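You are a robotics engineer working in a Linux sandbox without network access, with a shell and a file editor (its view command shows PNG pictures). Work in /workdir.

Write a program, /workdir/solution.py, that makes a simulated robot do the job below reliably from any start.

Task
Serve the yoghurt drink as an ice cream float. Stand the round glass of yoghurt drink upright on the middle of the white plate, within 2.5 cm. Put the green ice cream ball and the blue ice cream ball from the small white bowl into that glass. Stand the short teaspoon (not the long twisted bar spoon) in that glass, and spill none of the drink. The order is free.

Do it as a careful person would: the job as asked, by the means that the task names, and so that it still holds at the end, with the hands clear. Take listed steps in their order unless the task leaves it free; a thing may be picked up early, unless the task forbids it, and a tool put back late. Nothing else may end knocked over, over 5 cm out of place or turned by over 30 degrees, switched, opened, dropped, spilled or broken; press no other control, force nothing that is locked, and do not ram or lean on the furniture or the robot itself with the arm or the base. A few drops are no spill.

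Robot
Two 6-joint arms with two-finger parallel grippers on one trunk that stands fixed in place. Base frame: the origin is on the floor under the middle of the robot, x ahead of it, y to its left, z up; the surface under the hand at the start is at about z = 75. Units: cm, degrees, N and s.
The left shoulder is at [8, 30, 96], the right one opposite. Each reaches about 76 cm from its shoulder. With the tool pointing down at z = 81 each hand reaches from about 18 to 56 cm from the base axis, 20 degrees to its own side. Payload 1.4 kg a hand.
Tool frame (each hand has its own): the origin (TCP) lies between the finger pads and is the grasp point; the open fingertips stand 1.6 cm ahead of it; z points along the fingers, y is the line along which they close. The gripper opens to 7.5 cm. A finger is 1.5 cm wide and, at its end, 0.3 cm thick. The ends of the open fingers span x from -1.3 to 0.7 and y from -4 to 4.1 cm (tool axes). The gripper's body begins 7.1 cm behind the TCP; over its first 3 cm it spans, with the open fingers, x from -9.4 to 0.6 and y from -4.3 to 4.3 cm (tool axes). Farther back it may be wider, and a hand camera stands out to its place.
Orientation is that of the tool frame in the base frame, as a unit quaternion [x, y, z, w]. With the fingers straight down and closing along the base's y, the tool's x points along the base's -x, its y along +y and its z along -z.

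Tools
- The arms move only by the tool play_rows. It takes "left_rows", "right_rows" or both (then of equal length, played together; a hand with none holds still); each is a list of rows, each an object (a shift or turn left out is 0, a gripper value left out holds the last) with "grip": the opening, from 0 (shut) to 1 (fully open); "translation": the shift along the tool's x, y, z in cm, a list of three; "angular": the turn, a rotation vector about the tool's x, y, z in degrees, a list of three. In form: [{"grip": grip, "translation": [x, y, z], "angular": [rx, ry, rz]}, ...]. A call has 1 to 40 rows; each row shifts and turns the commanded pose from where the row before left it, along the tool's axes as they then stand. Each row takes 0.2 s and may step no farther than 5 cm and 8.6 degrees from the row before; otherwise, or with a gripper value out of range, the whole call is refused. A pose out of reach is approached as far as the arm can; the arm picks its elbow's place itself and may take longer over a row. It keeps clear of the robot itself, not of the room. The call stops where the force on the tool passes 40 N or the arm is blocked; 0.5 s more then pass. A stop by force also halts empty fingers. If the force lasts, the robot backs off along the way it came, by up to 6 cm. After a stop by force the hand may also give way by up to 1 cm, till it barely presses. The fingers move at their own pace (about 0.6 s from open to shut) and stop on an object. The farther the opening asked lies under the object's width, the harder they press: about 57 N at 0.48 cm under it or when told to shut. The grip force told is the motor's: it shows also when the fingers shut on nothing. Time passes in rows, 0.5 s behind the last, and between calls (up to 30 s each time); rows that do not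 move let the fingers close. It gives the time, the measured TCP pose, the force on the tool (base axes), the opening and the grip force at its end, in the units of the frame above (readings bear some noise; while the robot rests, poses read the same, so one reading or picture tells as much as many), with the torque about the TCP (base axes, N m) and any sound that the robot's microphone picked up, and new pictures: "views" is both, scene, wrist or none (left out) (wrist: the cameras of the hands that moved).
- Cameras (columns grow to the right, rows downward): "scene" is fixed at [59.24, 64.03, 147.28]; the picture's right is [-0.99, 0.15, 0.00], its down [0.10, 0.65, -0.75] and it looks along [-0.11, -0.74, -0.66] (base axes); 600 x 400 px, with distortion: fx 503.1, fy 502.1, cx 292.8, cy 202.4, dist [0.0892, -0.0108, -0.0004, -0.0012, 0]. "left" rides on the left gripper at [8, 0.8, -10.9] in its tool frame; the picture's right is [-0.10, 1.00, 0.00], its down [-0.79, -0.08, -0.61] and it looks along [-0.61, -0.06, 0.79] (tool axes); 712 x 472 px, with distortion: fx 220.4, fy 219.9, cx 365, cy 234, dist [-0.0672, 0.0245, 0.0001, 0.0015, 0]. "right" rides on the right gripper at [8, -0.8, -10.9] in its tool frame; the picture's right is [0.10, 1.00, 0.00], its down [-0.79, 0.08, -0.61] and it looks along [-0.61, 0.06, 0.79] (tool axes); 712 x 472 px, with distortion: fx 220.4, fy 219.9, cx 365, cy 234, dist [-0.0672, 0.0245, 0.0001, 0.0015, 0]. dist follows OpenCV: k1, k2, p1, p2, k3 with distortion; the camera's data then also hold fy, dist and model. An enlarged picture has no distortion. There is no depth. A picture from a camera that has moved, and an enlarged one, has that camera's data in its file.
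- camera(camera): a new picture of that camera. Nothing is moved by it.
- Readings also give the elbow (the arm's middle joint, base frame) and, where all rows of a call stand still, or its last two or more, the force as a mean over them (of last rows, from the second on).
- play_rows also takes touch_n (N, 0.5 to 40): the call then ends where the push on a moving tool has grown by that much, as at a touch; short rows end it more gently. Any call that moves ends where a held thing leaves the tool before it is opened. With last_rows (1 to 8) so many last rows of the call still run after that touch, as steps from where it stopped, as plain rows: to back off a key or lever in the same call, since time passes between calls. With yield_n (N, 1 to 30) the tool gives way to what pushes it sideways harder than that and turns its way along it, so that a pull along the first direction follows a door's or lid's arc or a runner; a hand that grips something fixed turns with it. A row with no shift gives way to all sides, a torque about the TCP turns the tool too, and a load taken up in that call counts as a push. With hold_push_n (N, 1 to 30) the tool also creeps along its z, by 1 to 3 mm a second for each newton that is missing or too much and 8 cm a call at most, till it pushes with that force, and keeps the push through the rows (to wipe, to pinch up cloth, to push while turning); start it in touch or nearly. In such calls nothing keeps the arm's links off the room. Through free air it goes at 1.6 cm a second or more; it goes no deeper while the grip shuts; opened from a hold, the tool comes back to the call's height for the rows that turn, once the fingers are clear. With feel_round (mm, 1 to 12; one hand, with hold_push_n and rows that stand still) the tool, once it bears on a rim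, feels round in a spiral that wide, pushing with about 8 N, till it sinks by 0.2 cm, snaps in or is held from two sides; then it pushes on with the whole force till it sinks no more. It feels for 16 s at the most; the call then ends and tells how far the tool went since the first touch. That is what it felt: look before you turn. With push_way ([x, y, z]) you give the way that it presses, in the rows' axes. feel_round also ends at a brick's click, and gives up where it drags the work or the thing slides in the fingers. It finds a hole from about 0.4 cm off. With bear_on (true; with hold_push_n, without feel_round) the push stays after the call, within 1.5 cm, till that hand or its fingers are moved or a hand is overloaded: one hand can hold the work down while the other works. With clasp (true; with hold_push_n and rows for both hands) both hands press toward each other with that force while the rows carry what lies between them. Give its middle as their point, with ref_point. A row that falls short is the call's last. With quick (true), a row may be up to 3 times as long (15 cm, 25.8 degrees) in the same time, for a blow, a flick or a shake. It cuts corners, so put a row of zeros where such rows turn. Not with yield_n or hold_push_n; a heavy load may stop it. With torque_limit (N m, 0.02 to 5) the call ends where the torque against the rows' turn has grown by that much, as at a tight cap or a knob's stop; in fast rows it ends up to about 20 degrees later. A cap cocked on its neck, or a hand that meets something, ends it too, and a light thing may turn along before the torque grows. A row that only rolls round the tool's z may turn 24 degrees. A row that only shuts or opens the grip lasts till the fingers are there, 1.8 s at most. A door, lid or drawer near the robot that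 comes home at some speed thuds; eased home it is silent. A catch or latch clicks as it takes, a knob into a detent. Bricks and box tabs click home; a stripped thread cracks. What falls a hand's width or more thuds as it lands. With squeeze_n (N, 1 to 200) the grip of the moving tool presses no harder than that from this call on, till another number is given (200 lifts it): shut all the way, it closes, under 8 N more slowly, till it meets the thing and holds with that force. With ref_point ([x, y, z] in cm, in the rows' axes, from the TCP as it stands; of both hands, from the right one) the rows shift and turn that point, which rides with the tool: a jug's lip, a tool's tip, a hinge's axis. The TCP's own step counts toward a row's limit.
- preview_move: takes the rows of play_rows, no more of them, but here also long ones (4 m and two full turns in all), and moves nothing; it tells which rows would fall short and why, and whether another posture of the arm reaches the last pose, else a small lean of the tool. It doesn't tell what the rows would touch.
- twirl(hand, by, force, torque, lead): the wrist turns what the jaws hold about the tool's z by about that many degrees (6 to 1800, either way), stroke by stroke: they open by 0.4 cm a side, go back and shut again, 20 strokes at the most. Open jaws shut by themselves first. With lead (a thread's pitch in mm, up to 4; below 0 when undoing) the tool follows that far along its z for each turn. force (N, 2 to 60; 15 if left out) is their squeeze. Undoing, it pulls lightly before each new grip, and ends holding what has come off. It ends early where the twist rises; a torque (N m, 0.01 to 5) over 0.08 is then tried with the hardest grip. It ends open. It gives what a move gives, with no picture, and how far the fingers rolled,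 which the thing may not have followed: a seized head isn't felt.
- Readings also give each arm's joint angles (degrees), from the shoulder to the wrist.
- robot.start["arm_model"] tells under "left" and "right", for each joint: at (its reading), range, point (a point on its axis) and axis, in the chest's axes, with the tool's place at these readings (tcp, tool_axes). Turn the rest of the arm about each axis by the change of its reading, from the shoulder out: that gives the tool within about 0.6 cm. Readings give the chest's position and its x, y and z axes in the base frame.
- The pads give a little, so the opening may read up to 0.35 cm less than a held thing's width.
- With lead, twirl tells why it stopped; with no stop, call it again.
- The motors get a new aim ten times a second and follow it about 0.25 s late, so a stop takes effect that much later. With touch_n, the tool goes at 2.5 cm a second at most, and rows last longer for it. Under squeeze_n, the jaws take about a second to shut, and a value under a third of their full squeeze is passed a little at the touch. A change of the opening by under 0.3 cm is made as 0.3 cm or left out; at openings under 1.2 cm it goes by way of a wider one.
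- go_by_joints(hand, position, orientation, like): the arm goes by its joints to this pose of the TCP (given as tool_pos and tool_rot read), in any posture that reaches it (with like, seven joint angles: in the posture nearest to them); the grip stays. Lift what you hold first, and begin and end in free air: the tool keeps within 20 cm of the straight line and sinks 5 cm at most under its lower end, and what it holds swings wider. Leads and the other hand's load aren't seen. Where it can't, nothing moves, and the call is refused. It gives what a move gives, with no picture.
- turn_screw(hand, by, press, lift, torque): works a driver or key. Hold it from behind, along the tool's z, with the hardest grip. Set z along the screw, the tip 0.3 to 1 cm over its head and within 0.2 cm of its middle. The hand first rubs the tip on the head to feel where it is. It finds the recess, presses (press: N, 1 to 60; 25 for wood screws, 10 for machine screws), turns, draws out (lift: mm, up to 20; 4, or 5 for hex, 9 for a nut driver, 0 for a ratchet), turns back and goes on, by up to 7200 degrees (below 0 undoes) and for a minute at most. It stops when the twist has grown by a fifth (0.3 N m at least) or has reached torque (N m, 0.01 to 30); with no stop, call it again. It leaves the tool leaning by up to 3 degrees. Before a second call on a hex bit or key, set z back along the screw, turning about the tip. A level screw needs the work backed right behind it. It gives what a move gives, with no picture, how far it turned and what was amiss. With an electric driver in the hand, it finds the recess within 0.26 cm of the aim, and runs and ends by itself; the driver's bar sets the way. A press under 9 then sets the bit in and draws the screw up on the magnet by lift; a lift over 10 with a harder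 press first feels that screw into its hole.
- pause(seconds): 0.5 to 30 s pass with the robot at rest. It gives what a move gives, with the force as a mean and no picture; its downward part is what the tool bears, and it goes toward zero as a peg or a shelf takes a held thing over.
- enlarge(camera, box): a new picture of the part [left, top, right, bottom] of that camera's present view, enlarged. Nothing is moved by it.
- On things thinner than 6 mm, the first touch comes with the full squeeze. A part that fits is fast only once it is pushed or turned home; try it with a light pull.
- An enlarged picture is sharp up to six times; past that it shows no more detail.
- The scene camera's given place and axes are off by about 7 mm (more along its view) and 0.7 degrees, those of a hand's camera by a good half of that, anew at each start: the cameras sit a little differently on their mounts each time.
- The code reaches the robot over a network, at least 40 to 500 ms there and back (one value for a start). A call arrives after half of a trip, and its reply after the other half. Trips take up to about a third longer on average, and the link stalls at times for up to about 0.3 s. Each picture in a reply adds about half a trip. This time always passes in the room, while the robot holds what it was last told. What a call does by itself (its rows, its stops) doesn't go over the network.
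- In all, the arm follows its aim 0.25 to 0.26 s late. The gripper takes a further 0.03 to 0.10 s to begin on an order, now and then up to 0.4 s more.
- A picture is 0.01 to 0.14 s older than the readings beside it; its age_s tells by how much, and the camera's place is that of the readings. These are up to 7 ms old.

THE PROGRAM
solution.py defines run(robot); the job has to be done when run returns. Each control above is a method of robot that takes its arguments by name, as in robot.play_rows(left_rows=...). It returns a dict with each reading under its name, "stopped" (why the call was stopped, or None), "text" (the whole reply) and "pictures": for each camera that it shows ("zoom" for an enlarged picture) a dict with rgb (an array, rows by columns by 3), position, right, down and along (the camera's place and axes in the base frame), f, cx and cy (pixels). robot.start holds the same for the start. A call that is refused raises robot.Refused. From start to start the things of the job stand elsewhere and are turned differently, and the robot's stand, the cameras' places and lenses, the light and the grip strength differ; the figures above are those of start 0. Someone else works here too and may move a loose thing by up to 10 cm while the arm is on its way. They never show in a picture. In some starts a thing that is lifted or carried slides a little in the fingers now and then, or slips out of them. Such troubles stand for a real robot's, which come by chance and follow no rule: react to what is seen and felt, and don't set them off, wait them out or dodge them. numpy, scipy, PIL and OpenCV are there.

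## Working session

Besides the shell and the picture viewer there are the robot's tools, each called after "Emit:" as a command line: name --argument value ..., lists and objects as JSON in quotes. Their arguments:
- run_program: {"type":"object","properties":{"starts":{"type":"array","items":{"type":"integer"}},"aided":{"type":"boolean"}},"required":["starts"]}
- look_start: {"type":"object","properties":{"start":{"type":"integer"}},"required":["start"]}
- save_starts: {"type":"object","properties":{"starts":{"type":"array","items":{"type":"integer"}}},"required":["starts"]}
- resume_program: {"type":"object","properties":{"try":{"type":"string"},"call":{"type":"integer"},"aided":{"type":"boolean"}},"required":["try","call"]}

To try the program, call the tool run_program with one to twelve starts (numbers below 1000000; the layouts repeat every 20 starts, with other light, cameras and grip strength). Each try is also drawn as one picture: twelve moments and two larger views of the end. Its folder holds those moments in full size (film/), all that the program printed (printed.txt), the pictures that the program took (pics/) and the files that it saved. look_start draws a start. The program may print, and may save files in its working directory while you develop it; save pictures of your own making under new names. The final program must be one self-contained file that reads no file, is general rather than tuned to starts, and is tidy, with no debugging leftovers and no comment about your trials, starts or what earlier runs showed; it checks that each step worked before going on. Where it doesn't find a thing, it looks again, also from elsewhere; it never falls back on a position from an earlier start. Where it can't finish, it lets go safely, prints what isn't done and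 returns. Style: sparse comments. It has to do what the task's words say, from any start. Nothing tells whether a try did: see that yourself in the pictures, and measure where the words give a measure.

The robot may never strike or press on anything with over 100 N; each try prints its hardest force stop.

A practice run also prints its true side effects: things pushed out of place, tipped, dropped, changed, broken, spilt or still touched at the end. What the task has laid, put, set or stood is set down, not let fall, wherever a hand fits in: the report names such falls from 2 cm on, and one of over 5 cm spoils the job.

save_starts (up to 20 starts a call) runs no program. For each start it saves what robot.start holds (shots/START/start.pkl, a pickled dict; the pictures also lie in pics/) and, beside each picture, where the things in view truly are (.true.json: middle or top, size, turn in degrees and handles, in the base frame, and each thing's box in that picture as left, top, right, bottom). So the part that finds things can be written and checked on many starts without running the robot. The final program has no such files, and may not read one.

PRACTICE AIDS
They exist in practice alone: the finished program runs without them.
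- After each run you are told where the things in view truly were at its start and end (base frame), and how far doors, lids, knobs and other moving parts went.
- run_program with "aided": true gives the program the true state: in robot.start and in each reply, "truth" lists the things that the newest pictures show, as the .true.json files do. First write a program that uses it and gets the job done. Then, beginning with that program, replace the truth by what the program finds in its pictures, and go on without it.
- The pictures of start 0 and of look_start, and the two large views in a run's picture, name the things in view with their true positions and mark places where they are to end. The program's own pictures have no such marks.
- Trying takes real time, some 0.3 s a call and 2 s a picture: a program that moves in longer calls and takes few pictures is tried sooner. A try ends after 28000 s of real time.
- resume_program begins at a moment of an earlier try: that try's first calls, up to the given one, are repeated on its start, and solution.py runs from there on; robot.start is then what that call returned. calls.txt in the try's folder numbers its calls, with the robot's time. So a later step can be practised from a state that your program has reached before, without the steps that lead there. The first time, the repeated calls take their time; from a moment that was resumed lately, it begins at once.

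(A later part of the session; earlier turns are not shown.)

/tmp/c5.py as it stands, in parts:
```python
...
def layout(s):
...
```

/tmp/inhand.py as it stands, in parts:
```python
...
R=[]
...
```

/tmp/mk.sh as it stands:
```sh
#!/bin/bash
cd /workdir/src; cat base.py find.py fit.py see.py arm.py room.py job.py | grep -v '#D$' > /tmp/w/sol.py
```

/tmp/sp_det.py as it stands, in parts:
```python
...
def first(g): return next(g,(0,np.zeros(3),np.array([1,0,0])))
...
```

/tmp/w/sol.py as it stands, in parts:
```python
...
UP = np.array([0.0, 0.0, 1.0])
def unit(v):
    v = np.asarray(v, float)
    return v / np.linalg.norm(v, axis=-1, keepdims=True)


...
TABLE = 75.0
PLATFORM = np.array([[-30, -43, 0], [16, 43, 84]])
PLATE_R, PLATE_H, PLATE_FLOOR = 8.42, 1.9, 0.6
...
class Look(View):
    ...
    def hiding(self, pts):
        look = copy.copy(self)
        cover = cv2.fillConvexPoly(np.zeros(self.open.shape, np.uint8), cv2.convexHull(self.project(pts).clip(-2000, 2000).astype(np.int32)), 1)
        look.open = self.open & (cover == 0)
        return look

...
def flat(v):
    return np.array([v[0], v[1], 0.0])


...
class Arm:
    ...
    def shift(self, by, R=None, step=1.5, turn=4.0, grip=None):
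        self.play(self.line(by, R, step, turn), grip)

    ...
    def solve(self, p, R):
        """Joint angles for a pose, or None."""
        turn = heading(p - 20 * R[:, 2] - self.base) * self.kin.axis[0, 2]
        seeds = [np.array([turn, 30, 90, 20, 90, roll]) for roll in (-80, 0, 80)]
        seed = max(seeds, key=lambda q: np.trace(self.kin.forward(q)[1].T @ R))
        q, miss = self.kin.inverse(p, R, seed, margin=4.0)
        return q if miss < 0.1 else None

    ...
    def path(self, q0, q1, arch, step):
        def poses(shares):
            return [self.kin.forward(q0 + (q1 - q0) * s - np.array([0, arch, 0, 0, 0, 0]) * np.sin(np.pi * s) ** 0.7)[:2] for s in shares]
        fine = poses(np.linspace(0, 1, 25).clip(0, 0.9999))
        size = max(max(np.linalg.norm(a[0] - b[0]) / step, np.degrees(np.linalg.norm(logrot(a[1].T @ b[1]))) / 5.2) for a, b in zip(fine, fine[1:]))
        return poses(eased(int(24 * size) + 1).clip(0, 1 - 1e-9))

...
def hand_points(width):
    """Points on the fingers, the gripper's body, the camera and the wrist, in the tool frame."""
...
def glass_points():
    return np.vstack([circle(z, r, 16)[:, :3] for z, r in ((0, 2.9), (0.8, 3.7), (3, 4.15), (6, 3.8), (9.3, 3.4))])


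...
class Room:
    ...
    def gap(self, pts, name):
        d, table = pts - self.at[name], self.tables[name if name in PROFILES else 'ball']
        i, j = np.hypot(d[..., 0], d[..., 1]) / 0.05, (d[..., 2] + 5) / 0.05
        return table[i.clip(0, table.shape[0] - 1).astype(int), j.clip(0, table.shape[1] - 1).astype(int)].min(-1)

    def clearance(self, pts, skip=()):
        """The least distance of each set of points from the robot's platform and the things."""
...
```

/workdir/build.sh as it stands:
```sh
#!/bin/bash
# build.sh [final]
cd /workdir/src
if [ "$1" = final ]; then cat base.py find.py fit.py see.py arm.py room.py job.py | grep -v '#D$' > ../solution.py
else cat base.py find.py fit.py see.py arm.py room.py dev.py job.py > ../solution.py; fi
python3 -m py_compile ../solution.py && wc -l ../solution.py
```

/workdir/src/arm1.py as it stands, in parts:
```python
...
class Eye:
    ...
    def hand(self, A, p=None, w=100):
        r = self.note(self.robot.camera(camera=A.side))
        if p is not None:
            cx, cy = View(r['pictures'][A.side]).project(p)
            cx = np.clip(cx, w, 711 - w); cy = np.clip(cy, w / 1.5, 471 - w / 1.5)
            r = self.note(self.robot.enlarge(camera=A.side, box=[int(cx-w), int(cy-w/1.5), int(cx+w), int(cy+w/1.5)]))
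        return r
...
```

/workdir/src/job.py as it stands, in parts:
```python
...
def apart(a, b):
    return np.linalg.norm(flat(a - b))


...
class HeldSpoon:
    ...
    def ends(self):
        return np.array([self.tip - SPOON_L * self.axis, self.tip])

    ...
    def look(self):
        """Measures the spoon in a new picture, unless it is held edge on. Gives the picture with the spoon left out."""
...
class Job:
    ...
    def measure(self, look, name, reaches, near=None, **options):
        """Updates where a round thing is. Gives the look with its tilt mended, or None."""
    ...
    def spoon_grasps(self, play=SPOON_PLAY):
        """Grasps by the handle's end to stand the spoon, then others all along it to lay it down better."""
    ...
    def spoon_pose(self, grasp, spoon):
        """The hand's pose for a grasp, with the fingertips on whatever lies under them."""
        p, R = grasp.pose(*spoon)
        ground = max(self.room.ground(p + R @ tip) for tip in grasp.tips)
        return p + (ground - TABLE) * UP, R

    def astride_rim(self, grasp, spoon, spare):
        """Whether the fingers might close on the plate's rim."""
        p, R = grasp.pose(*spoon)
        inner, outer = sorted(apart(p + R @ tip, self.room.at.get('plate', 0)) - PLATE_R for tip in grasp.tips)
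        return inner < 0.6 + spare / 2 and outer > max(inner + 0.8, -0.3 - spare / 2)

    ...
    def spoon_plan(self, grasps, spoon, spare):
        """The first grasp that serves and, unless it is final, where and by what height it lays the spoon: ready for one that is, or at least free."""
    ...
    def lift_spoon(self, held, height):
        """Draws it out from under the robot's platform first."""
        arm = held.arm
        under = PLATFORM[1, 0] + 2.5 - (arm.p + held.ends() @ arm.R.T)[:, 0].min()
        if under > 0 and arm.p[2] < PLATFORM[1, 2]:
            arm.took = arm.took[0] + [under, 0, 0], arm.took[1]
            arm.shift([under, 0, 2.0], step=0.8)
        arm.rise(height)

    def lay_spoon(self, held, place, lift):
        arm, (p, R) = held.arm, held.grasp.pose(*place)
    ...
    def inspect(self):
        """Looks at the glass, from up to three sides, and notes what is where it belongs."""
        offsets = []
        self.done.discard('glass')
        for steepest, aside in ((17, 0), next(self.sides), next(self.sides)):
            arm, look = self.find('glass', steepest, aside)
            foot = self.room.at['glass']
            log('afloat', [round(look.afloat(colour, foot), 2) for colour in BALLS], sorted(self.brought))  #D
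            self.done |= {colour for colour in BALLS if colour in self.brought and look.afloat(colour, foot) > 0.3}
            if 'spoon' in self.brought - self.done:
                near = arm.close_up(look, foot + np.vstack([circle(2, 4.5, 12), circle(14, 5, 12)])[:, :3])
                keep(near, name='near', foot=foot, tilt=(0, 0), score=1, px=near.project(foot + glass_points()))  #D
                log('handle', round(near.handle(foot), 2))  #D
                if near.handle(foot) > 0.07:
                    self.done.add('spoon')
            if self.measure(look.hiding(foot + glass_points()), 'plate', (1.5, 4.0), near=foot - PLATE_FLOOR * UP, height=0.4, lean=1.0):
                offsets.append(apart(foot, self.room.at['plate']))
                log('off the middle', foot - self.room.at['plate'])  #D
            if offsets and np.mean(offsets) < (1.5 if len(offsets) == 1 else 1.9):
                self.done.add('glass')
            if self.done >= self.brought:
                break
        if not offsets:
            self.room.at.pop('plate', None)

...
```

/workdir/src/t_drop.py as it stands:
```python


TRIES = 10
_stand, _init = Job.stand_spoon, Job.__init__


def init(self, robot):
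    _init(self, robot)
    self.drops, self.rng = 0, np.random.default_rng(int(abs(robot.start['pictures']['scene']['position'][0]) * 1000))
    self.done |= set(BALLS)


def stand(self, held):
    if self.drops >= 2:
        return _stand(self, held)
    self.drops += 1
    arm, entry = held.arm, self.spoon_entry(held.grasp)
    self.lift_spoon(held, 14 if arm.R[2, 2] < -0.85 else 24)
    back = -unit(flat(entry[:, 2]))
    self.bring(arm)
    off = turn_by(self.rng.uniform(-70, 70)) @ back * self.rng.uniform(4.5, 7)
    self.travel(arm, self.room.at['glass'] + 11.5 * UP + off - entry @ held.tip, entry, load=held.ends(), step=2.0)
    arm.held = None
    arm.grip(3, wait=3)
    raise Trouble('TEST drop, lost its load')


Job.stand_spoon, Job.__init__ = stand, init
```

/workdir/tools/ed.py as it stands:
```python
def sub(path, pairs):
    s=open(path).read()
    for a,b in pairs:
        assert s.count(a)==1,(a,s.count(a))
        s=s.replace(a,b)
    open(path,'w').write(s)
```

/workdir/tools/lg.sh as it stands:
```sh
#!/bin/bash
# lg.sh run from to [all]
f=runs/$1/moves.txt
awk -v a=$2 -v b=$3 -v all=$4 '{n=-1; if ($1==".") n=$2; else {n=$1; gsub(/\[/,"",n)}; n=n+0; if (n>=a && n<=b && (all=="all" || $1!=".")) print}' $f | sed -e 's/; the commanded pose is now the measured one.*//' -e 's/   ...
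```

View /tmp/a.png

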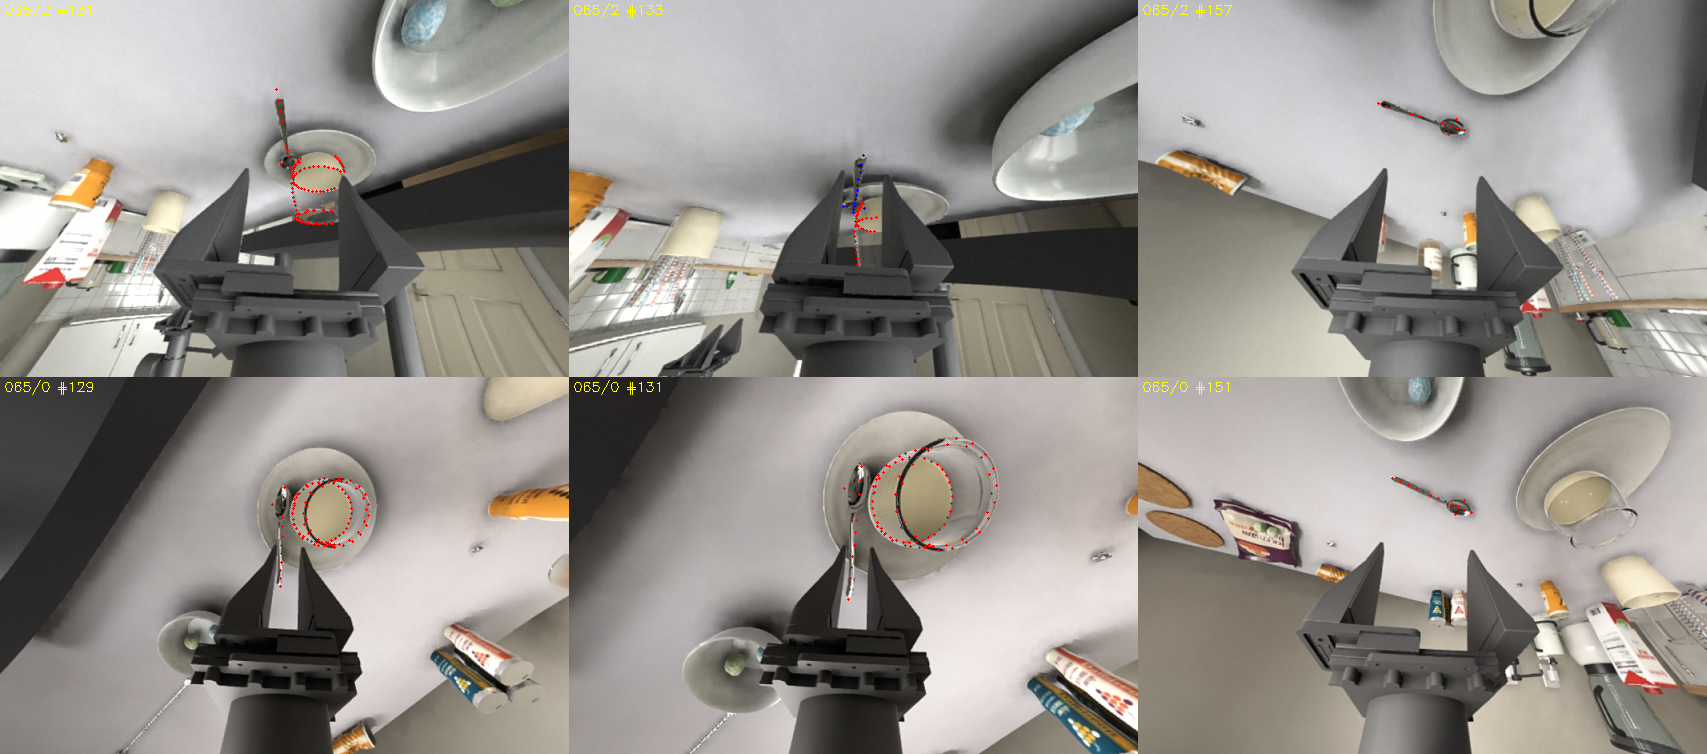

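```bash
cd /workdir && python3 - <<'E'
import sys; sys.path.insert(0,'tools')
from ed import sub
sub('src/job.py',[
("""        \"\"\"Draws it out from under the robot's platform first.\"\"\"
        arm = held.arm
        under = PLATFORM[1, 0] + 2.5 - (arm.p + held.ends() @ arm.R.T)[:, 0].min()
""","""        \"\"\"Draws it out from under the robot's platform, or away from the glass, first.\"\"\"
        arm = held.arm
        pts = arm.p + np.linspace(*held.ends(), 15) @ arm.R.T
        under, out = PLATFORM[1, 0] + 2.5 - pts[:, 0].min(), min((flat(p - self.room.at['glass']) for p in pts), key=np.linalg.norm)
"""),
("""            arm.shift([under, 0, 2.0], step=0.8)
""","""            arm.shift([under, 0, 2.0], step=0.8)
        elif np.linalg.norm(out) < 7 and arm.p[2] < TABLE + 6:
            arm.shift(7 * unit(out) - out + 3.0 * UP, step=0.6)
"""),
("""            if self.measure(look.hiding(foot + glass_points()), 'plate', (1.5, 4.0), near=foot - PLATE_FLOOR * UP, height=0.4, lean=1.0):
""","""            if apart(foot, self.room.at.get('plate', foot)) < 12 and self.measure(
                    look.hiding(foot + glass_points()), 'plate', (1.5, 4.0), near=foot - PLATE_FLOOR * UP, height=0.4, lean=1.0):
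"""),
])
E
W=170 tools/lg.sh 065_start13 110 330 | grep -E 'trouble|plate|set down|guess' | cut -c1-130 | uniq | head -50
```

```text
[114 199s] fit plate [70.51 5.98 74.37] tilt [-0.2 0.4] score 0.32 d=[37.51 -1.62 -0.63] tcp [57.84 9.37 88.21]
[114 199s] fit plate [71.17 6. 74.1 ] tilt [-0.1 0.2] score 0.32 d=[38.17 -1.6 -0.9 ] tcp [57.84 9.37 88.21]
[116 203s] fit plate [70.47 6.04 74.35] tilt [0.2 0.6] score 0.34 d=[37.47 -1.56 -0.65] tcp [57.34 9.53 88.17]
[116 203s] fit plate [71.8 7.95 74.08] tilt [-0. -0.3] score 0.48 d=[38.8 0.35 -0.92] tcp [57.34 9.53 88.17]
[118 206s] fit plate [69.67 6.35 74.25] tilt [0. 0.2] score 0.26 d=[36.67 -1.25 -0.75] tcp [56.59 11.82 88.24]
[118 206s] fit plate [71.54 7.94 74.09] tilt [0.1 0.1] score 0.45 d=[38.54 0.34 -0.91] tcp [56.59 11.82 88.24]
[132 225s] trouble its place is out of reach
[133 225s] trouble its place is out of reach
[134 225s] trouble its place is out of reach
[140 234s] set down True [ 0.38 0.04 -0.05]
[145 240s] fit plate [70.63 5.93 74.29] tilt [-0.1 0.6] score 0.34 d=[37.63 -1.67 -0.71] tcp [57.93 9.34 88.42]
[145 240s] fit plate [71.8 7.91 74.09] tilt [-0.1 -0.3] score 0.46 d=[38.8 0.31 -0.91] tcp [57.93 9.34 88.42]
[147 245s] fit plate [70.19 5.36 74.54] tilt [-0. 0.5] score 0.26 d=[37.19 -2.24 -0.46] tcp [56.93 3.25 89.28]
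[147 245s] fit plate [70.99 6.18 74.29] tilt [0.1 0.2] score 0.25 d=[37.99 -1.42 -0.71] tcp [56.93 3.25 89.28]
[149 250s] fit plate [70.47 5.25 74.19] tilt [0.1 0.2] score 0.26 d=[37.47 -2.35 -0.81] tcp [61. 13.96 89.48]
[149 250s] fit plate [71.91 4.43 73.86] tilt [-0.2 -0.6] score 0.32 d=[38.91 -3.17 -1.14] tcp [61. 13.96 89.48]
[152 258s] guess plate False 0.88 [33.6 8.4] d=[0.6 0.8]
[155 264s] fit plate [33.21 8.03 74.79] tilt [-1.9 -3.4] score 0.75 d=[ 0.21 0.43 -0.21] tcp [30.09 10.26 91.96]
[179 300s] fit plate [33.08 8.26 74.11] tilt [ 1. -2.4] score 0.68 d=[ 0.08 0.66 -0.89] tcp [33.26 7.69 88.26]
[192 315s] set down True [ 0.39 -0.44 0. ]
[197 322s] fit plate [33.14 8.08 74.57] tilt [ 0. -0.8] score 0.78 d=[ 0.14 0.48 -0.43] tcp [28.64 11.56 90.82]
[200 329s] guess spoon False 0.65 [39.2 32.8] d=[0.7 0.8]
[221 370s] trouble the left hand lost its load
[241 407s] trouble TEST drop, lost its load
[244 409s] fit plate [33.18 8.04 74.62] tilt [ 0.1 -0.6] score 0.79 d=[ 0.18 0.44 -0.38] tcp [27.82 12.17 93.25]
[247 414s] fit plate [33.75 8.56 74.62] tilt [-0.4 -0. ] score 0.7 d=[ 0.75 0.96 -0.38] tcp [21.62 9.5 93.35]
[250 420s] fit plate [33.22 7.93 74.64] tilt [-0. -0.5] score 0.82 d=[ 0.22 0.33 -0.36] tcp [29.97 16.67 93.23]
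[275 510s] trouble the teaspoon was missed
[287 567s] guess spoon False 0.3 [15.4 21.4] d=[-22.2 12.8]
[287 567s] guess spoon False 0.3 [15.4 12.4] d=[-22.2 3.8]
[289 576s] guess spoon False 0.43 [22.8 22.4] d=[-14.8 13.8]
[289 576s] guess spoon False 0.4 [19.2 13.6] d=[-18.4 5. ]
[290 576s] guess spoon True 0.28 [38.8 46.2] d=[ 1.2 37.6]
[290 576s] guess spoon True 0.25 [55.4 33.4] d=[17.8 24.8]
[292 592s] guess spoon False 0.3 [15.4 28.8] d=[-22.2 20.2]
[292 592s] guess spoon False 0.3 [15.4 16.2] d=[-22.2 7.6]
[293 592s] guess spoon True 0.31 [15.4 23. ] d=[-22.2 14.4]
[293 592s] guess spoon True 0.29 [37. -9.6] d=[ -0.6 -18.2]
[295 607s] guess spoon False 0.3 [15.4 12.4] d=[-22.2 3.8]
[295 607s] guess spoon False 0.3 [15.4 21.4] d=[-22.2 12.8]
[296 607s] guess spoon True 0.33 [37.4 -9.4] d=[ -0.2 -18. ]
[296 607s] guess spoon True 0.29 [17. 21.6] d=[-20.6 13. ]
[299 628s] guess spoon False 0.3 [15.4 12.4] d=[-22.2 3.8]
[299 628s] guess spoon False 0.3 [15.4 21.4] d=[-22.2 12.8]
[300 628s] guess spoon True 0.46 [35.6 8.6] d=[-2. 0.]
[300 628s] guess spoon True 0.3 [24.2 2.4] d=[-13.4 -6.2]
[302 644s] guess spoon False 0.3 [15.4 28.8] d=[-22.2 20.2]
[302 644s] guess spoon False 0.3 [15.4 8.6] d=[-22.2 0. ]
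[303 644s] guess spoon True 0.38 [36.4 6.8] d=[-1.2 -1.8]
[303 644s] guess spoon True 0.3 [15.4 33.6] d=[-22.2 25. ]
```

```bash
cd /workdir && ./build.sh && cat src/t_drop.py >> solution.py && python3 -m py_compile solution.py
```

```text
1848 ../solution.py
```

Emit:
run_program --starts '[0,2,13,4,9,14]' --aided true

```text
start 0: the program ran to its end; ended at 639 s after 313 calls; force stops 0; side effects: none; picture: runs/066_start0/film.png
truly, at the start (base frame, cm): round glass middle [70.2, -5.9, 79.6], turned -90.0 degrees; side plate middle [34.6, 2.8, 76.0], turned 99.0 degrees; green ice cream ball middle [33.0, -26.0, 76.7], turned -90.0 degrees; blue ice cream ball middle [35.0, -22.0, 76.7], turned -90.0 degrees; teaspoon middle [36.2, 20.2, 75.7], turned 24.0 degrees; mug middle [42.0, 34.5, 79.7], turned 110.0 degrees; small bowl middle [34.0, -24.0, 77.3], turned -90.0 degrees; tall glass middle [44.0, 45.0, 82.5], turned -90.0 degrees; paper straw middle [42.3, 53.1, 85.8], turned -84.0 degrees; paper straw middle [43.5, 53.5, 85.8], turned -50.0 degrees; paper straw middle [44.3, 54.1, 85.8], turned -37.0 degrees; paper straw middle [44.7, 54.8, 85.8], turned -26.0 degrees; paper straw middle [39.5, 58.0, 85.8], turned 145.0 degrees; paper straw middle [45.0, 55.7, 85.8], turned -14.0 degrees; paper straw middle [40.2, 58.6, 85.8], turned 134.0 degrees; opened yoghurt bottle middle [56.5, 25.0, 79.9], turned 80.0 degrees
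truly, at the end (base frame, cm): round glass middle [34.5, 2.8, 80.2], turned -63.0 degrees; side plate middle [34.6, 2.8, 76.0], turned 99.0 degrees; green ice cream ball middle [33.0, -26.0, 76.7], turned -90.0 degrees; blue ice cream ball middle [35.0, -22.0, 76.7], turned -90.0 degrees; teaspoon middle [35.0, 2.2, 82.0], turned 132.0 degrees; bar spoon middle [38.0, -50.0, 75.4], turned -90.0 degrees; mug middle [42.0, 34.5, 79.7], turned 110.0 degrees; small bowl middle [34.0, -24.0, 77.3], turned -90.0 degrees; window handle middle [9.6, -79.9, 128.7], turned to 0.0 degrees (shut 0.0, open 90.0)
truly, parts that move: cold key of the frother slides from 0 (shut) to 2 (open) mm: -0 at the start, -0 to -0 on the way, -0 at the end; syrup pump slides from 0 (shut) to 13 (open) mm: -0 at the start, -0 to -0 on the way, -0 at the end; kitchen scale tare button slides from 0 (shut) to 2 (open) mm: -0 at the start, -0 to -0 on the way, -0 at the end; window handle turns from 0 (shut) to 90 (open) degrees: 0 at the start, 0 to 0 on the way, 0 at the end
the teaspoon is not there yet: TEST drop, lost its load
trying again: the teaspoon is not where it was
the teaspoon is not there yet: TEST drop, lost its load
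trying again: the teaspoon is not where it was
[313 639s] spent {'play_rows': (244, 1016), 'camera': (62, 76), 'enlarge': (7, 18)} 1312

start 2: the program ran to its end; ended at 595 s after 252 calls; force stops 0; side effects: none; picture: runs/066_start2/film.png
truly, at the start (base frame, cm): round glass middle [70.2, -5.9, 79.6], turned -90.0 degrees; side plate middle [26.8, -4.8, 76.0], turned -89.0 degrees; green ice cream ball middle [33.0, -26.0, 76.7], turned -90.0 degrees; blue ice cream ball middle [35.0, -22.0, 76.7], turned -90.0 degrees; teaspoon middle [42.2, 17.7, 75.7], turned 167.0 degrees; glass top [70.2, -5.9, 75.4], turned -90.0 degrees; mug middle [42.0, 34.5, 79.7], turned 110.0 degrees; small bowl middle [34.0, -24.0, 77.3], turned -90.0 degrees; tall glass middle [44.0, 45.0, 82.5], turned -90.0 degrees; paper straw middle [42.3, 53.1, 85.8], turned -84.0 degrees; paper straw middle [43.5, 53.5, 85.8], turned -50.0 degrees; paper straw middle [44.3, 54.1, 85.8], turned -37.0 degrees; paper straw middle [44.7, 54.8, 85.8], turned -26.0 degrees; paper straw middle [39.5, 58.0, 85.8], turned 145.0 degrees; paper straw middle [45.0, 55.7, 85.8], turned -14.0 degrees; paper straw middle [40.2, 58.6, 85.8], turned 134.0 degrees
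truly, at the end (base frame, cm): round glass middle [25.9, -5.0, 80.2], turned -33.0 degrees; side plate middle [26.8, -4.8, 76.0], turned -89.0 degrees; green ice cream ball middle [33.0, -26.0, 76.7], turned -90.0 degrees; blue ice cream ball middle [35.0, -22.0, 76.7], turned -90.0 degrees; teaspoon middle [26.1, -4.2, 82.0], turned -93.0 degrees; glass top [25.9, -5.0, 76.0], turned -33.0 degrees; paper straw middle [39.5, 58.0, 85.8], turned 145.0 degrees; paper straw middle [40.2, 58.6, 85.8], turned 134.0 degrees; paper straw middle [42.3, 53.1, 85.8], turned -84.0 degrees; paper straw middle [43.5, 53.5, 85.8], turned -50.0 degrees; paper straw middle [44.3, 54.1, 85.8], turned -37.0 degrees; paper straw middle [44.7, 54.8, 85.8], turned -26.0 degrees; paper straw middle [45.0, 55.7, 85.8], turned -14.0 degrees; pint glass middle [42.0, 56.1, 82.5], turned -90.0 degrees; tall glass middle [44.0, 45.0, 82.5], turned -90.0 degrees; bar spoon middle [38.0, -50.0, 75.4], turned -90.0 degrees
truly, parts that move: syrup pump slides from 0 (shut) to 13 (open) mm: -0 at the start, -0 to -0 on the way, -0 at the end; cold key of the frother slides from 0 (shut) to 2 (open) mm: -0 at the start, -0 to -0 on the way, -0 at the end; window handle turns from 0 (shut) to 90 (open) degrees: 0 at the start, 0 to 0 on the way, 0 at the end
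the teaspoon is not there yet: the left arm halted: stopped in row 5 (left hand): the held thing left the tool; the commanded pose is now the measured one
the teaspoon is not there yet: the left hand lost its load
the teaspoon is not there yet: TEST drop, lost its load
trying again: the teaspoon was missed
[252 595s] spent {'play_rows': (195, 903), 'camera': (52, 91), 'pause': (1, 3), 'enlarge': (4, 12)} 1171

start 13: the program ran to its end; ended at 849 s after 357 calls; force stops 0; side effects: none; picture: runs/066_start13/film.png
truly, at the start (base frame, cm): round glass middle [70.2, 4.1, 79.6], turned -90.0 degrees; side plate middle [33.0, 7.6, 76.0], turned 86.0 degrees; green ice cream ball middle [33.0, -16.0, 76.7], turned -90.0 degrees; blue ice cream ball middle [35.0, -12.0, 76.7], turned -90.0 degrees; teaspoon middle [38.5, 32.0, 75.7], turned 165.0 degrees; glass top [70.2, 4.1, 75.4], turned -90.0 degrees; bar spoon middle [38.0, -40.0, 75.4], turned -90.0 degrees; small bowl middle [34.0, -14.0, 77.3], turned -90.0 degrees; crumpled foil lid middle [67.1, -21.1, 75.4], turned -88.0 degrees; sealed ice cream pouch middle [72.2, -35.0, 76.3]; coaster middle [65.5, -50.5, 75.3], turned -70.0 degrees; squeezed yoghurt bottle middle [78.2, -18.8, 76.9], turned 170.0 degrees; mug middle [42.0, 44.5, 79.7], turned 110.0 degrees
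truly, at the end (base frame, cm): round glass middle [32.6, 7.6, 80.2], turned -127.0 degrees; side plate middle [33.0, 7.6, 76.0], turned 86.0 degrees; green ice cream ball middle [33.0, -16.0, 76.7], turned -90.0 degrees; blue ice cream ball middle [35.0, -12.0, 76.7], turned -90.0 degrees; teaspoon middle [32.9, 6.9, 82.0], turned 120.0 degrees; mug middle [42.0, 44.5, 79.7], turned 110.0 degrees; bar spoon middle [38.0, -40.0, 75.4], turned -90.0 degrees; window handle middle [9.6, -69.9, 128.7], turned to 0.0 degrees (shut 0.0, open 90.0); opened yoghurt bottle middle [56.5, 35.0, 79.9], turned 80.0 degrees
truly, parts that move: syrup pump slides from 0 (shut) to 13 (open) mm: -0 at the start, -0 to -0 on the way, -0 at the end; window handle turns from 0 (shut) to 90 (open) degrees: 0 at the start, 0 to 0 on the way, 0 at the end; cold key of the frother slides from 0 (shut) to 2 (open) mm: -0 at the start, -0 to -0 on the way, -0 at the end
the glass is not there yet: the left arm halted: stopped in row 4 (left hand): the held thing left the tool; the commanded pose is now the measured one
the teaspoon is not there yet: the left arm halted: stopped in row 15 (left hand): the held thing left the tool; the commanded pose is now the measured one
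the teaspoon is not there yet: TEST drop, lost its load
the teaspoon is not there yet: the left arm halted: stopped in row 6 (left hand): the held thing left the tool; the commanded pose is now the measured one
[357 849s] spent {'play_rows': (260, 1208), 'camera': (87, 161), 'pause': (3, 9), 'enlarge': (7, 17)} 1768

start 4: the program ran to its end; ended at 1283 s after 300 calls; force stops 0; side effects: none; picture: runs/066_start4/film.png
truly, at the start (base frame, cm): round glass middle [70.2, -5.9, 79.6], turned -90.0 degrees; side plate middle [44.4, -6.0, 76.0], turned 84.0 degrees; green ice cream ball middle [33.0, -26.0, 76.7], turned -90.0 degrees; blue ice cream ball middle [35.0, -22.0, 76.7], turned -90.0 degrees; teaspoon middle [25.3, 13.3, 75.7], turned -161.0 degrees; glass top [70.2, -5.9, 75.4], turned -90.0 degrees; mug middle [42.0, 34.5, 79.7], turned 110.0 degrees; small bowl middle [34.0, -24.0, 77.3], turned -90.0 degrees; tall glass middle [44.0, 45.0, 82.5], turned -90.0 degrees; paper straw middle [42.2, 53.1, 85.8], turned -84.0 degrees; paper straw middle [43.5, 53.5, 85.8], turned -50.0 degrees; paper straw middle [44.2, 54.1, 85.8], turned -37.0 degrees; paper straw middle [44.7, 54.9, 85.8], turned -26.0 degrees; paper straw middle [39.5, 58.0, 85.8], turned 145.0 degrees; paper straw middle [45.0, 55.7, 85.8], turned -14.0 degrees; paper straw middle [40.2, 58.6, 85.8], turned 134.0 degrees
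truly, at the end (base frame, cm): round glass middle [44.3, -5.7, 80.2], turned -76.0 degrees; side plate middle [44.4, -6.0, 76.0], turned 84.0 degrees; green ice cream ball middle [33.0, -26.0, 76.7], turned -90.0 degrees; blue ice cream ball middle [35.0, -22.0, 76.7], turned -90.0 degrees; teaspoon middle [41.1, -12.2, 77.1], turned 105.0 degrees; glass top [44.3, -5.7, 76.0], turned -76.0 degrees; bar spoon middle [38.0, -50.0, 75.4], turned -90.0 degrees; mug middle [42.0, 34.5, 79.7], turned 110.0 degrees; small bowl middle [34.0, -24.0, 77.3], turned -90.0 degrees
truly, parts that move: window handle turns from 0 (shut) to 90 (open) degrees: 0 at the start, 0 to 0 on the way, 0 at the end; kitchen scale tare button slides from 0 (shut) to 2 (open) mm: -0 at the start, -0 to -0 on the way, -0 at the end
the teaspoon is not there yet: TEST drop, lost its load
trying again: the teaspoon is out of reach
trying again: the teaspoon is out of reach
trying again: the teaspoon is out of reach
trying again: the teaspoon is out of reach
trying again: the teaspoon is out of reach
trying again: the teaspoon is out of reach
trying again: the teaspoon is out of reach
trying again: the teaspoon is out of reach
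trying again: the teaspoon is out of reach
not done: the teaspoon is not seen in the glass
[300 1283s] spent {'play_rows': (160, 1356), 'camera': (137, 424), 'enlarge': (3, 8)} 2750

start 9: the program ran to its end; ended at 556 s after 204 calls; force stops 0; side effects: none; picture: runs/066_start9/film.png
truly, at the start (base frame, cm): round glass middle [71.5, 34.9, 79.6], turned -45.0 degrees; side plate middle [46.5, 14.2, 76.0], turned -161.0 degrees; green ice cream ball middle [59.4, -5.7, 76.7], turned -45.0 degrees; blue ice cream ball middle [58.0, -1.4, 76.7], turned -45.0 degrees; teaspoon middle [24.7, 15.3, 75.7], turned -130.0 degrees; glass top [71.5, 34.9, 75.4], turned -45.0 degrees; mug middle [23.0, 43.5, 79.7], turned 155.0 degrees; opened yoghurt bottle middle [40.0, 47.0, 79.9], turned 125.0 degrees; small bowl middle [58.7, -3.5, 77.3], turned -45.0 degrees; tall glass middle [17.0, 52.3, 82.5], turned -45.0 degrees; paper straw middle [10.0, 56.8, 85.8], turned -39.0 degrees; foil lid of the white yoghurt bottle middle [65.0, 45.2, 84.6]; paper straw middle [10.6, 58.0, 85.8], turned -5.0 degrees; paper straw middle [10.7, 58.9, 85.8], turned 8.0 degrees
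truly, at the end (base frame, cm): round glass middle [46.4, 14.0, 80.2], turned -70.0 degrees; side plate middle [46.5, 14.2, 76.0], turned -160.0 degrees; green ice cream ball middle [59.4, -5.7, 76.7], turned -45.0 degrees; blue ice cream ball middle [58.0, -1.4, 76.7], turned -45.0 degrees; teaspoon middle [51.4, 9.4, 77.0], turned -175.0 degrees; paper straw middle [10.6, 58.0, 85.8], turned -5.0 degrees; paper straw middle [10.0, 56.8, 85.8], turned -39.0 degrees; paper straw middle [10.7, 58.9, 85.8], turned 8.0 degrees; tall glass middle [17.0, 52.3, 82.5], turned -45.0 degrees; paper straw middle [9.0, 61.5, 85.8], turned 60.0 degrees; milk carton middle [20.2, 69.6, 86.6], turned -33.0 degrees; mug middle [23.0, 43.5, 79.7], turned 155.0 degrees; paper straw middle [7.7, 61.8, 85.8], turned 93.0 degrees; paper straw middle [4.6, 58.3, 85.8], turned -170.0 degrees; paper straw middle [4.6, 59.2, 85.8], turned 179.0 degrees; pint glass middle [7.7, 58.7, 82.5], turned -45.0 degrees
truly, parts that move: syrup pump slides from 0 (shut) to 13 (open) mm: -0 at the start, -0 to -0 on the way, -0 at the end
the teaspoon is not there yet: TEST drop, lost its load
trying again: the teaspoon is not where it was
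the teaspoon is not there yet: TEST drop, lost its load
trying again: the teaspoon is out of reach
trying again: the teaspoon is out of reach
trying again: the teaspoon is out of reach
trying again: the teaspoon is out of reach
trying again: the teaspoon is out of reach
trying again: the teaspoon is out of reach
trying again: the teaspoon is out of reach
not done: the teaspoon is not seen in the glass
[204 556s] spent {'play_rows': (140, 871), 'camera': (58, 67), 'enlarge': (6, 17)} 1238

start 14: the program ran to its end; ended at 1114 s after 280 calls; force stops 0; side effects: none; picture: runs/066_start14/film.png
truly, at the start (base frame, cm): round glass middle [70.2, -10.9, 79.6], turned -90.0 degrees; side plate middle [27.4, -4.3, 76.0], turned 16.0 degrees; green ice cream ball middle [33.0, -31.0, 76.7], turned -90.0 degrees; blue ice cream ball middle [35.0, -27.0, 76.7], turned -90.0 degrees; teaspoon middle [24.2, 15.3, 75.7], turned -152.0 degrees; glass top [70.2, -10.9, 75.4], turned -90.0 degrees; small bowl middle [34.0, -29.0, 77.3], turned -90.0 degrees; mug middle [42.0, 29.5, 79.7], turned 110.0 degrees; paper straw middle [42.3, 48.1, 85.8], turned -84.0 degrees; tall glass middle [44.0, 40.0, 82.5], turned -90.0 degrees; paper straw middle [43.5, 48.5, 85.8], turned -50.0 degrees; paper straw middle [44.3, 49.1, 85.8], turned -37.0 degrees; paper straw middle [44.7, 49.8, 85.8], turned -26.0 degrees; paper straw middle [39.5, 53.0, 85.8], turned 145.0 degrees; paper straw middle [45.0, 50.7, 85.8], turned -14.0 degrees; paper straw middle [40.2, 53.6, 85.8], turned 134.0 degrees
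truly, at the end (base frame, cm): round glass middle [27.5, -4.2, 80.2], turned -27.0 degrees; side plate middle [27.4, -4.3, 76.0], turned 16.0 degrees; green ice cream ball middle [33.0, -31.0, 76.7], turned -90.0 degrees; blue ice cream ball middle [35.0, -27.0, 76.7], turned -90.0 degrees; teaspoon middle [21.3, -5.6, 77.1], turned 62.0 degrees; glass top [27.5, -4.2, 76.0], turned -27.0 degrees; paper straw middle [39.5, 53.0, 85.8], turned 145.0 degrees; paper straw middle [40.2, 53.6, 85.8], turned 134.0 degrees; paper straw middle [42.3, 48.1, 85.8], turned -84.0 degrees; paper straw middle [43.5, 48.5, 85.8], turned -50.0 degrees; paper straw middle [44.3, 49.1, 85.8], turned -37.0 degrees; paper straw middle [44.7, 49.8, 85.8], turned -26.0 degrees; paper straw middle [44.8, 52.1, 85.8], turned 15.0 degrees; paper straw middle [45.0, 50.7, 85.8], turned -14.0 degrees; pint glass middle [42.0, 51.1, 82.5], turned -90.0 degrees; bar spoon middle [38.0, -55.0, 75.4], turned -90.0 degrees
truly, parts that move: window handle turns from 0 (shut) to 90 (open) degrees: 0 at the start, 0 to 0 on the way, 0 at the end
trying again: the teaspoon is not where it was
the teaspoon is not there yet: TEST drop, lost its load
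trying again: the teaspoon is out of reach
trying again: the teaspoon is out of reach
trying again: the teaspoon is out of reach
trying again: the teaspoon is out of reach
trying again: the teaspoon is out of reach
trying again: the teaspoon is out of reach
trying again: the teaspoon is out of reach
trying again: the teaspoon is out of reach
not done: the teaspoon is not seen in the glass
[280 1114s] spent {'play_rows': (165, 1375), 'camera': (112, 302), 'enlarge': (3, 8)} 2406
```

```bash
cd /workdir; ls runs | tail -7; cat /tmp/c7.py; for s in 4 9 14; do echo == $s; W=150 tools/lg.sh 066_start$s 90 210 | grep -E 'fit spoon|trouble|plan' | awk '/TEST/{k++} k>0' | tail -n +1 | head -12; done
```

```text
065_start3
066_start0
066_start13
066_start14
066_start2
066_start4
066_start9
import sys; sys.path.insert(0,'/tmp')
from c5 import *
def plan_for(job,spoon):
    for spare,play in ((0.6,2.2),(0.15,2.2),(0.15,1.0),(-0.45,2.2),(-0.45,1.0)):
        plan=job.spoon_plan(job.spoon_grasps(play),spoon,spare)
        if plan: return spare,plan[0].arm.side,plan[0][1:],plan[1] and plan[1][1]
cases=[(0,27.9,5.1,-65),(6,20.3,1.0,73),(8,24.8,-18.9,69),(2,18,-6.1,111),(17,37.7,4.1,141),
(2,18.1,-8.4,54),(2,23,-11.6,152),(6,27.8,8.1,179),(10,30.7,-5.6,153),(12,26.1,12.9,150),(1,47.2,-10,52),(1,39.4,-12.1,-166),(1,44.6,-1.5,145),(7,41.8,1.2,4),(9,54.2,10.2,32),(11,37.4,-6.3,-19),(17,25.1,-1.9,-95),(17,36.1,3,-60),(17,23.7,-.2,163),(17,35.5,-7.4,144),(19,20,-5,-103)]
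for s,x,y,h in cases[int(sys.argv[1])::2]:
    job,p=layout(s); spoon=(np.array([x,y,75.]),np.array([np.cos(np.radians(h)),np.sin(np.radians(h)),0]))
    a=plan_for(job,spoon); job.room.at['glass']=p+[22,0,0]
    print(s,x,y,h,'with',a,'| without',plan_for(job,spoon),flush=True)
== 4
== 9
[148 307s] trouble TEST drop, lost its load
[162 336s] fit spoon [42.63 16.33 75.5 ] -156 score 0.3 d=[-8.77 6.93 0.6 ] 19 tcp [43.36 11.95 93.68]
[164 351s] fit spoon [51.18 9.05 75.93] 180 score 0.76 d=[-0.22 -0.35 1.03] -5 tcp [43.06 11.69 93.6 ]
[166 361s] trouble the teaspoon is out of reach
[168 368s] fit spoon [51.77 8.58 76.34] -168 score 0.62 d=[ 0.37 -0.82 1.44] 7 tcp [47.89 10.31 93.75]
[172 391s] fit spoon [51.64 9.28 76.02] 180 score 0.77 d=[ 0.24 -0.12 1.12] -6 tcp [49.27 7.8 88. ]
[172 391s] spoon plan left (1.0, 1.5, -24, 1, -11, False)
[172 391s] trouble the teaspoon is out of reach
[174 401s] fit spoon [51.74 8.68 76.43] -168 score 0.63 d=[ 0.34 -0.72 1.53] 7 tcp [48.31 10.44 92.75]
[176 416s] fit spoon [51.01 9.07 76.34] 180 score 0.75 d=[-0.39 -0.33 1.44] -5 tcp [43.64 12.09 93.03]
[178 425s] trouble the teaspoon is out of reach
[180 432s] fit spoon [51.72 8.41 76.5 ] -168 score 0.62 d=[ 0.32 -0.99 1.6 ] 7 tcp [48. 10.55 93.76]
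== 14
[145 431s] trouble TEST drop, lost its load
[156 450s] fit spoon [21.48 -4.78 76.43] 66 score 0.73 d=[0.18 0.82 1.63] 4 tcp [22.72 1.53 93.56]
[158 458s] trouble the teaspoon is out of reach
[160 465s] fit spoon [21.65 -4.75 76.6 ] 66 score 0.52 d=[0.35 0.85 1.8 ] 4 tcp [23.17 -1.88 93.18]
[162 482s] fit spoon [21.55 -5.18 76.58] 66 score 0.63 d=[0.25 0.42 1.78] 4 tcp [23.89 -3.63 93.72]
[164 490s] trouble the teaspoon is out of reach
[166 497s] fit spoon [21.39 -5.29 76.51] 66 score 0.51 d=[0.09 0.31 1.71] 4 tcp [23.18 -2.3 93.27]
[168 513s] fit spoon [21.51 -5.27 76.67] 66 score 0.67 d=[0.21 0.33 1.87] 4 tcp [24.07 -3.6 93.81]
[170 522s] trouble the teaspoon is out of reach
[172 528s] fit spoon [21.44 -5.3 76.49] 66 score 0.53 d=[0.14 0.3 1.69] 4 tcp [23.12 -2.22 93.18]
[174 544s] fit spoon [21.5 -5.27 76.54] 66 score 0.66 d=[0.2 0.33 1.74] 4 tcp [23.97 -3.55 93.7 ]
[176 555s] fit spoon [21.39 -5.23 76.62] 66 score 0.51 d=[0.09 0.37 1.82] 4 tcp [23.19 -2.06 93.17]
```

```bash
cd /workdir && cat /tmp/c5.py; cat /tmp/c5.sh; W=150 tools/lg.sh 066_start4 0 210 | grep -E 'fit spoon|trouble|plan' | tail -12; python3 - <<'E'
import re
for s in (4,9,14):
    L=[l for l in open(f'/workdir/runs/066_start{s}/moves.txt') if 'fit spoon' in l or 'TEST' in l]
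    k=max(i for i,l in enumerate(L) if 'TEST' in l)
    print(s,[l[:70] for l in L[k:k+3]])
E
```

```text
import sys,pickle,time,json,glob,numpy as np
sys.path.insert(0,'/tmp/w')
import sol as S
from sol import *
np.set_printoptions(precision=1,suppress=True)
def layout(s):
    class R: start=pickle.load(open(f'/workdir/shots/{s}/start.pkl','rb'))
    T={}
    for f in glob.glob(f'/workdir/shots/{s}/pics/*.true.json'):
        J=json.load(open(f)); J=J if isinstance(J,list) else J['things']
        for t in J: T[t['name']]=t
    job=Job(R()); p=np.r_[T['side plate']['centre'][:2],75.]
    job.room.at={'plate':p,'glass':p+0.6*UP}
    if 'small bowl' in T: job.room.at['bowl']=np.r_[T['small bowl']['centre'][:2],75.]
    return job,p
def samples(s,count=6):
    job,p=layout(s); rng=np.random.default_rng(s)
    while count:
        r,a,h=rng.uniform(4.5,12),rng.uniform(0,2*np.pi),rng.uniform(0,2*np.pi)
        spoon=(p+r*np.array([np.cos(a),np.sin(a),0]),np.array([np.cos(h),np.sin(h),0]))
        pts=spoon_points(*spoon); d=np.linalg.norm(pts-p,axis=1)
        if d.min()<3.8 or ('bowl' in job.room.at and np.linalg.norm(pts-job.room.at['bowl'],axis=1).min()<4.5): continue
        count-=1
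        yield job,spoon,r,d
if __name__=='__main__':
    for s in range(int(sys.argv[1]),20,2):
        for job,spoon,r,d in samples(s):
            t=time.time(); plan=None
            for spare,play in ((0.6,2.2),(0.15,2.2),(0.15,1.0),(-0.45,2.2),(-0.45,1.0)):
                plan=job.spoon_plan(job.spoon_grasps(play),spoon,spare)
                if plan: break
            if plan:
                g=plan[0]; lift=job.spoon_pose(g,spoon)[0][2]-g.pose(*spoon)[0][2]
                at=spoon[0]+g.along*spoon[1]
                under=job.room.level(*spoon)-75 if r<8.4 else job.room.ground(at)-75
                print(s,'r %.1f dmin %.1f'%(r,d.min()),spoon[0][:2],round(heading(spoon[1])),'spare',spare,play,g.arm.side,g[1:],'HIGH' if plan[1] and plan[1][1]>5 else '','lift %.1f under %.1f'%(lift,under),'BLOCKED' if lift-under>0.9 else '','%.0fs'%(time.time()-t),flush=True)
            else: print(s,'r %.1f dmin %.1f'%(r,d.min()),spoon[0][:2],round(heading(spoon[1])),'NONE','fit',sum(not job.astride_rim(g,spoon,-0.45) and job.hand_fits(g,spoon,-0.45) for g in job.spoon_grasps(1.0)),'%.0fs'%(time.time()-t),flush=True)
(OMP_NUM_THREADS=1 timeout 560 python3 /tmp/c5.py 0 > /tmp/c5a.txt &  OMP_NUM_THREADS=1 timeout 560 python3 /tmp/c5.py 1 > /tmp/c5b.txt; wait); cat /tmp/c5a.txt /tmp/c5b.txt | wc -l; cat /tmp/c5a.txt /tmp/c5b.txt | grep "NONE\|BLOCKED"; cat /tmp/c5a.txt /tmp/c5b.txt | grep -o "spare [-0-9.]* [0-9.]*" | sort | uniq -c
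[144 452s] fit spoon [ 41.47 -11.18 76.55] 108 score 0.67 d=[0.37 1.02 1.65] 3 tcp [ 38.46 -13.13 93.13]
[146 459s] fit spoon [ 40.81 -10.62 76.25] 108 score 0.5 d=[-0.29 1.58 1.35] 3 tcp [41.69 -3.89 93.8 ]
[148 472s] fit spoon [ 41.37 -10.98 76.66] 108 score 0.66 d=[0.27 1.22 1.76] 3 tcp [ 37.7 -12.21 93.12]
[172 607s] fit spoon [ 41.68 -10.77 76.65] 108 score 0.61 d=[0.58 1.43 1.75] 3 tcp [ 37.38 -13.38 103.46]
[174 617s] fit spoon [15.42 0.81 75. ] 84 score 0.29 d=[-25.68 13.01 0.1 ] -21 tcp [ 18.77 -9.06 103.32]
[176 631s] trouble the teaspoon is out of reach
[178 636s] fit spoon [ 41.63 -11.16 76.57] 108 score 0.67 d=[0.53 1.04 1.67] 3 tcp [ 38.51 -12.78 93.03]
[180 645s] fit spoon [ 41.59 -11.8 76.24] 108 score 0.57 d=[0.49 0.4 1.34] 3 tcp [45.03 -8.63 93.68]
[182 659s] fit spoon [ 41.46 -11.01 76.55] 108 score 0.65 d=[0.36 1.19 1.65] 3 tcp [ 38.4 -13.18 93.13]
[184 666s] fit spoon [ 41. -10.61 76.33] 108 score 0.5 d=[-0.1 1.59 1.43] 3 tcp [42.25 -3.97 93.74]
[186 679s] fit spoon [ 41.48 -11.31 76.64] 108 score 0.65 d=[0.38 0.89 1.74] 3 tcp [ 38.04 -12.27 93.09]
[210 811s] fit spoon [ 41.85 -11.19 76.65] 108 score 0.6 d=[0.75 1.01 1.75] 3 tcp [ 37.3 -13.19 103.33]
4 ['[72 132s] trouble TEST drop, lost its load\n', '[86 160s] fit spoon [ 40.82 -11.01  77.07] 108 score 0.65 d=[-0.28  1.', '[90 172s] fit spoon [ 41.31 -11.19  76.82] 108 score 0.68 d=[0.21 1.01']
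9 ['[148 307s] trouble TEST drop, lost its load\n', '[162 336s] fit spoon [42.63 16.33 75.5 ] -156 score 0.3 d=[-8.77  6.93', '[164 351s] fit spoon [51.18  9.05 75.93] 180 score 0.76 d=[-0.22 -0.35']
14 ['[145 431s] trouble TEST drop, lost its load\n', '[156 450s] fit spoon [21.48 -4.78 76.43] 66 score 0.73 d=[0.18 0.82 1.', '[160 465s] fit spoon [21.65 -4.75 76.6 ] 66 score 0.52 d=[0.35 0.85 1.']
```

```bash
cd /workdir && /tmp/mk.sh && cat > /tmp/c8.py <<'E'
import sys; sys.path.insert(0,'/tmp')
from c5 import *
import collections
def plan_for(job,spoon):
    for spare,play in ((0.6,2.2),(0.15,2.2),(0.15,1.0),(-0.45,2.2),(-0.45,1.0)):
        plan=job.spoon_plan(job.spoon_grasps(play),spoon,spare)
        if plan: return spare,plan[0].arm.side,plan[0][1:],plan[1] and plan[1][1]
def why(job,g,spoon,spare=-0.45):
    (p,R),hand=job.spoon_pose(g,spoon),hand_points(g.opening); pts=p+hand@R.T; upper=pts[hand[:,2]<-2]; out=[]
    if job.astride_rim(g,spoon,spare): out.append('rim')
    allp=np.vstack([upper,pts+1.5*UP])
    for n in job.room.at:
        if (n!='plate' and job.room.gap(upper,n)<=1.2+spare) or job.room.gap(allp,n)<=0.6+spare/2: out.append(n)
    if job.room.clearance(upper,job.room.at)<=1.2+spare: out.append('platform')
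    o=0.1*unit(flat(p-g.arm.base))
    if not all(g.arm.solve(p+d,R) is not None for d in (o-UP,o+11*UP,-o)): out.append('ik')
    return tuple(out)
for s,x,y,h in [(4,41.1,-12.2,106),(9,51.4,9.4,-175),(14,21.3,-5.6,63)]:
    job,p=layout(s); spoon=(np.array([x,y,75.]),np.array([np.cos(np.radians(h)),np.sin(np.radians(h)),0]))
    C=collections.Counter(); one=collections.defaultdict(list)
    for g in job.spoon_grasps(1.0):
        w=why(job,g,spoon); C[w]+=1
        if len(w)<=1: one[w].append((g.arm.side[0],*g[2:6]))
    print(s,C.most_common(8))
    for w,l in one.items(): print('   ',w,len(l),l[:5])
    a=plan_for(job,spoon); job.room.at['glass']=p+[22,0,0]
    print('  with',a,'| without',plan_for(job,spoon),flush=True)
E
OMP_NUM_THREADS=1 timeout 550 python3 /tmp/c8.py
```

```text
4 [(('glass', 'ik'), 119), (('glass',), 91), (('rim', 'glass', 'ik'), 35), (('rim', 'glass'), 23), (('rim', 'ik'), 22), (('rim',), 16), (('ik',), 14), (('plate', 'glass', 'ik'), 14)]
    ('plate',) 8 [('r', -3.9, 25, 1, 0), ('r', -3.9, 20, 1, 0), ('r', -3.9, 15, 1, 0), ('r', -3.9, 10, 1, 0), ('r', -3.9, 12, 1, 0)]
    ('rim',) 16 [('r', -1, 0, 1, 0), ('r', -1, 12, 1, 0), ('r', -1, -24, -1, 0), ('r', -1, 24, 1, 0), ('r', -1, 0, 1, 11)]
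    ('glass',) 91 [('r', -3.9, 0, -1, 0), ('r', -3.9, -12, -1, 0), ('r', -3.9, 12, -1, 0), ('r', -3.9, 0, -1, 11), ('r', -3.9, -12, -1, 11)]
    () 8 [('r', -3.9, -24, -1, 0), ('r', -3.9, -24, -1, 11), ('r', -3.9, -12, -1, -11), ('r', -5.5, -24, -1, 0), ('r', -5.5, 24, 1, 0)]
    ('ik',) 14 [('l', -3.9, -24, -1, 0), ('l', -3.9, -24, -1, 11), ('l', -3.9, -12, -1, -11), ('r', -3.9, -24, -1, 18), ('l', -3.9, -24, -1, 18)]
    ('bowl',) 13 [('r', -3.9, -24, -1, -11), ('r', -3.9, 24, 1, -11), ('r', -3.9, -12, -1, -18), ('r', -3.9, -24, -1, -18), ('r', -3.9, 24, 1, -18)]
  with (0.6, 'right', (2.2, -5.5, -24, -1, 11, False), 4) | without (0.6, 'right', (2.2, 1.5, 0, 1, 0, False), 4)
9 [(('glass', 'ik'), 234), (('ik',), 82), (('glass',), 36), (('plate', 'glass', 'ik'), 28), (('plate', 'ik'), 26), (('plate', 'glass'), 2)]
    ('ik',) 82 [('r', -1, 0, 1, 0), ('l', -1, 0, 1, 0), ('r', -1, 12, 1, 0), ('l', -1, 12, 1, 0), ('r', -1, 24, 1, 0)]
    ('glass',) 36 [('l', -1, -12, 1, 0), ('l', -1, -24, 1, 0), ('l', -1, -12, 1, 11), ('l', -1, -24, 1, 11), ('l', -1, -24, 1, -11)]
  with None | without (0.6, 'left', (2.2, 1.5, -12, 1, 0, False), 4)
14 [(('glass', 'platform', 'ik'), 88), (('glass', 'platform'), 68), (('glass', 'ik'), 55), (('glass',), 53), (('platform', 'ik'), 36), (('rim', 'plate', 'platform', 'ik'), 29), (('platform',), 18), (('rim', 'plate', 'glass', 'platform'), 14)]
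    ('glass',) 53 [('r', -1, 12, -1, 0), ('r', -1, 24, -1, 0), ('r', -1, 0, -1, 11), ('r', -1, -12, -1, 11), ('l', -1, -12, 1, 11)]
    ('platform',) 18 [('l', -1, 12, 1, 0), ('l', -1, 0, 1, -11), ('l', -1, 12, 1, -11), ('r', -1, -24, -1, -11), ('l', -1, 24, 1, -11)]
  with None | without (0.6, 'right', (2.2, 1.5, 12, -1, 0, False), 4)
```

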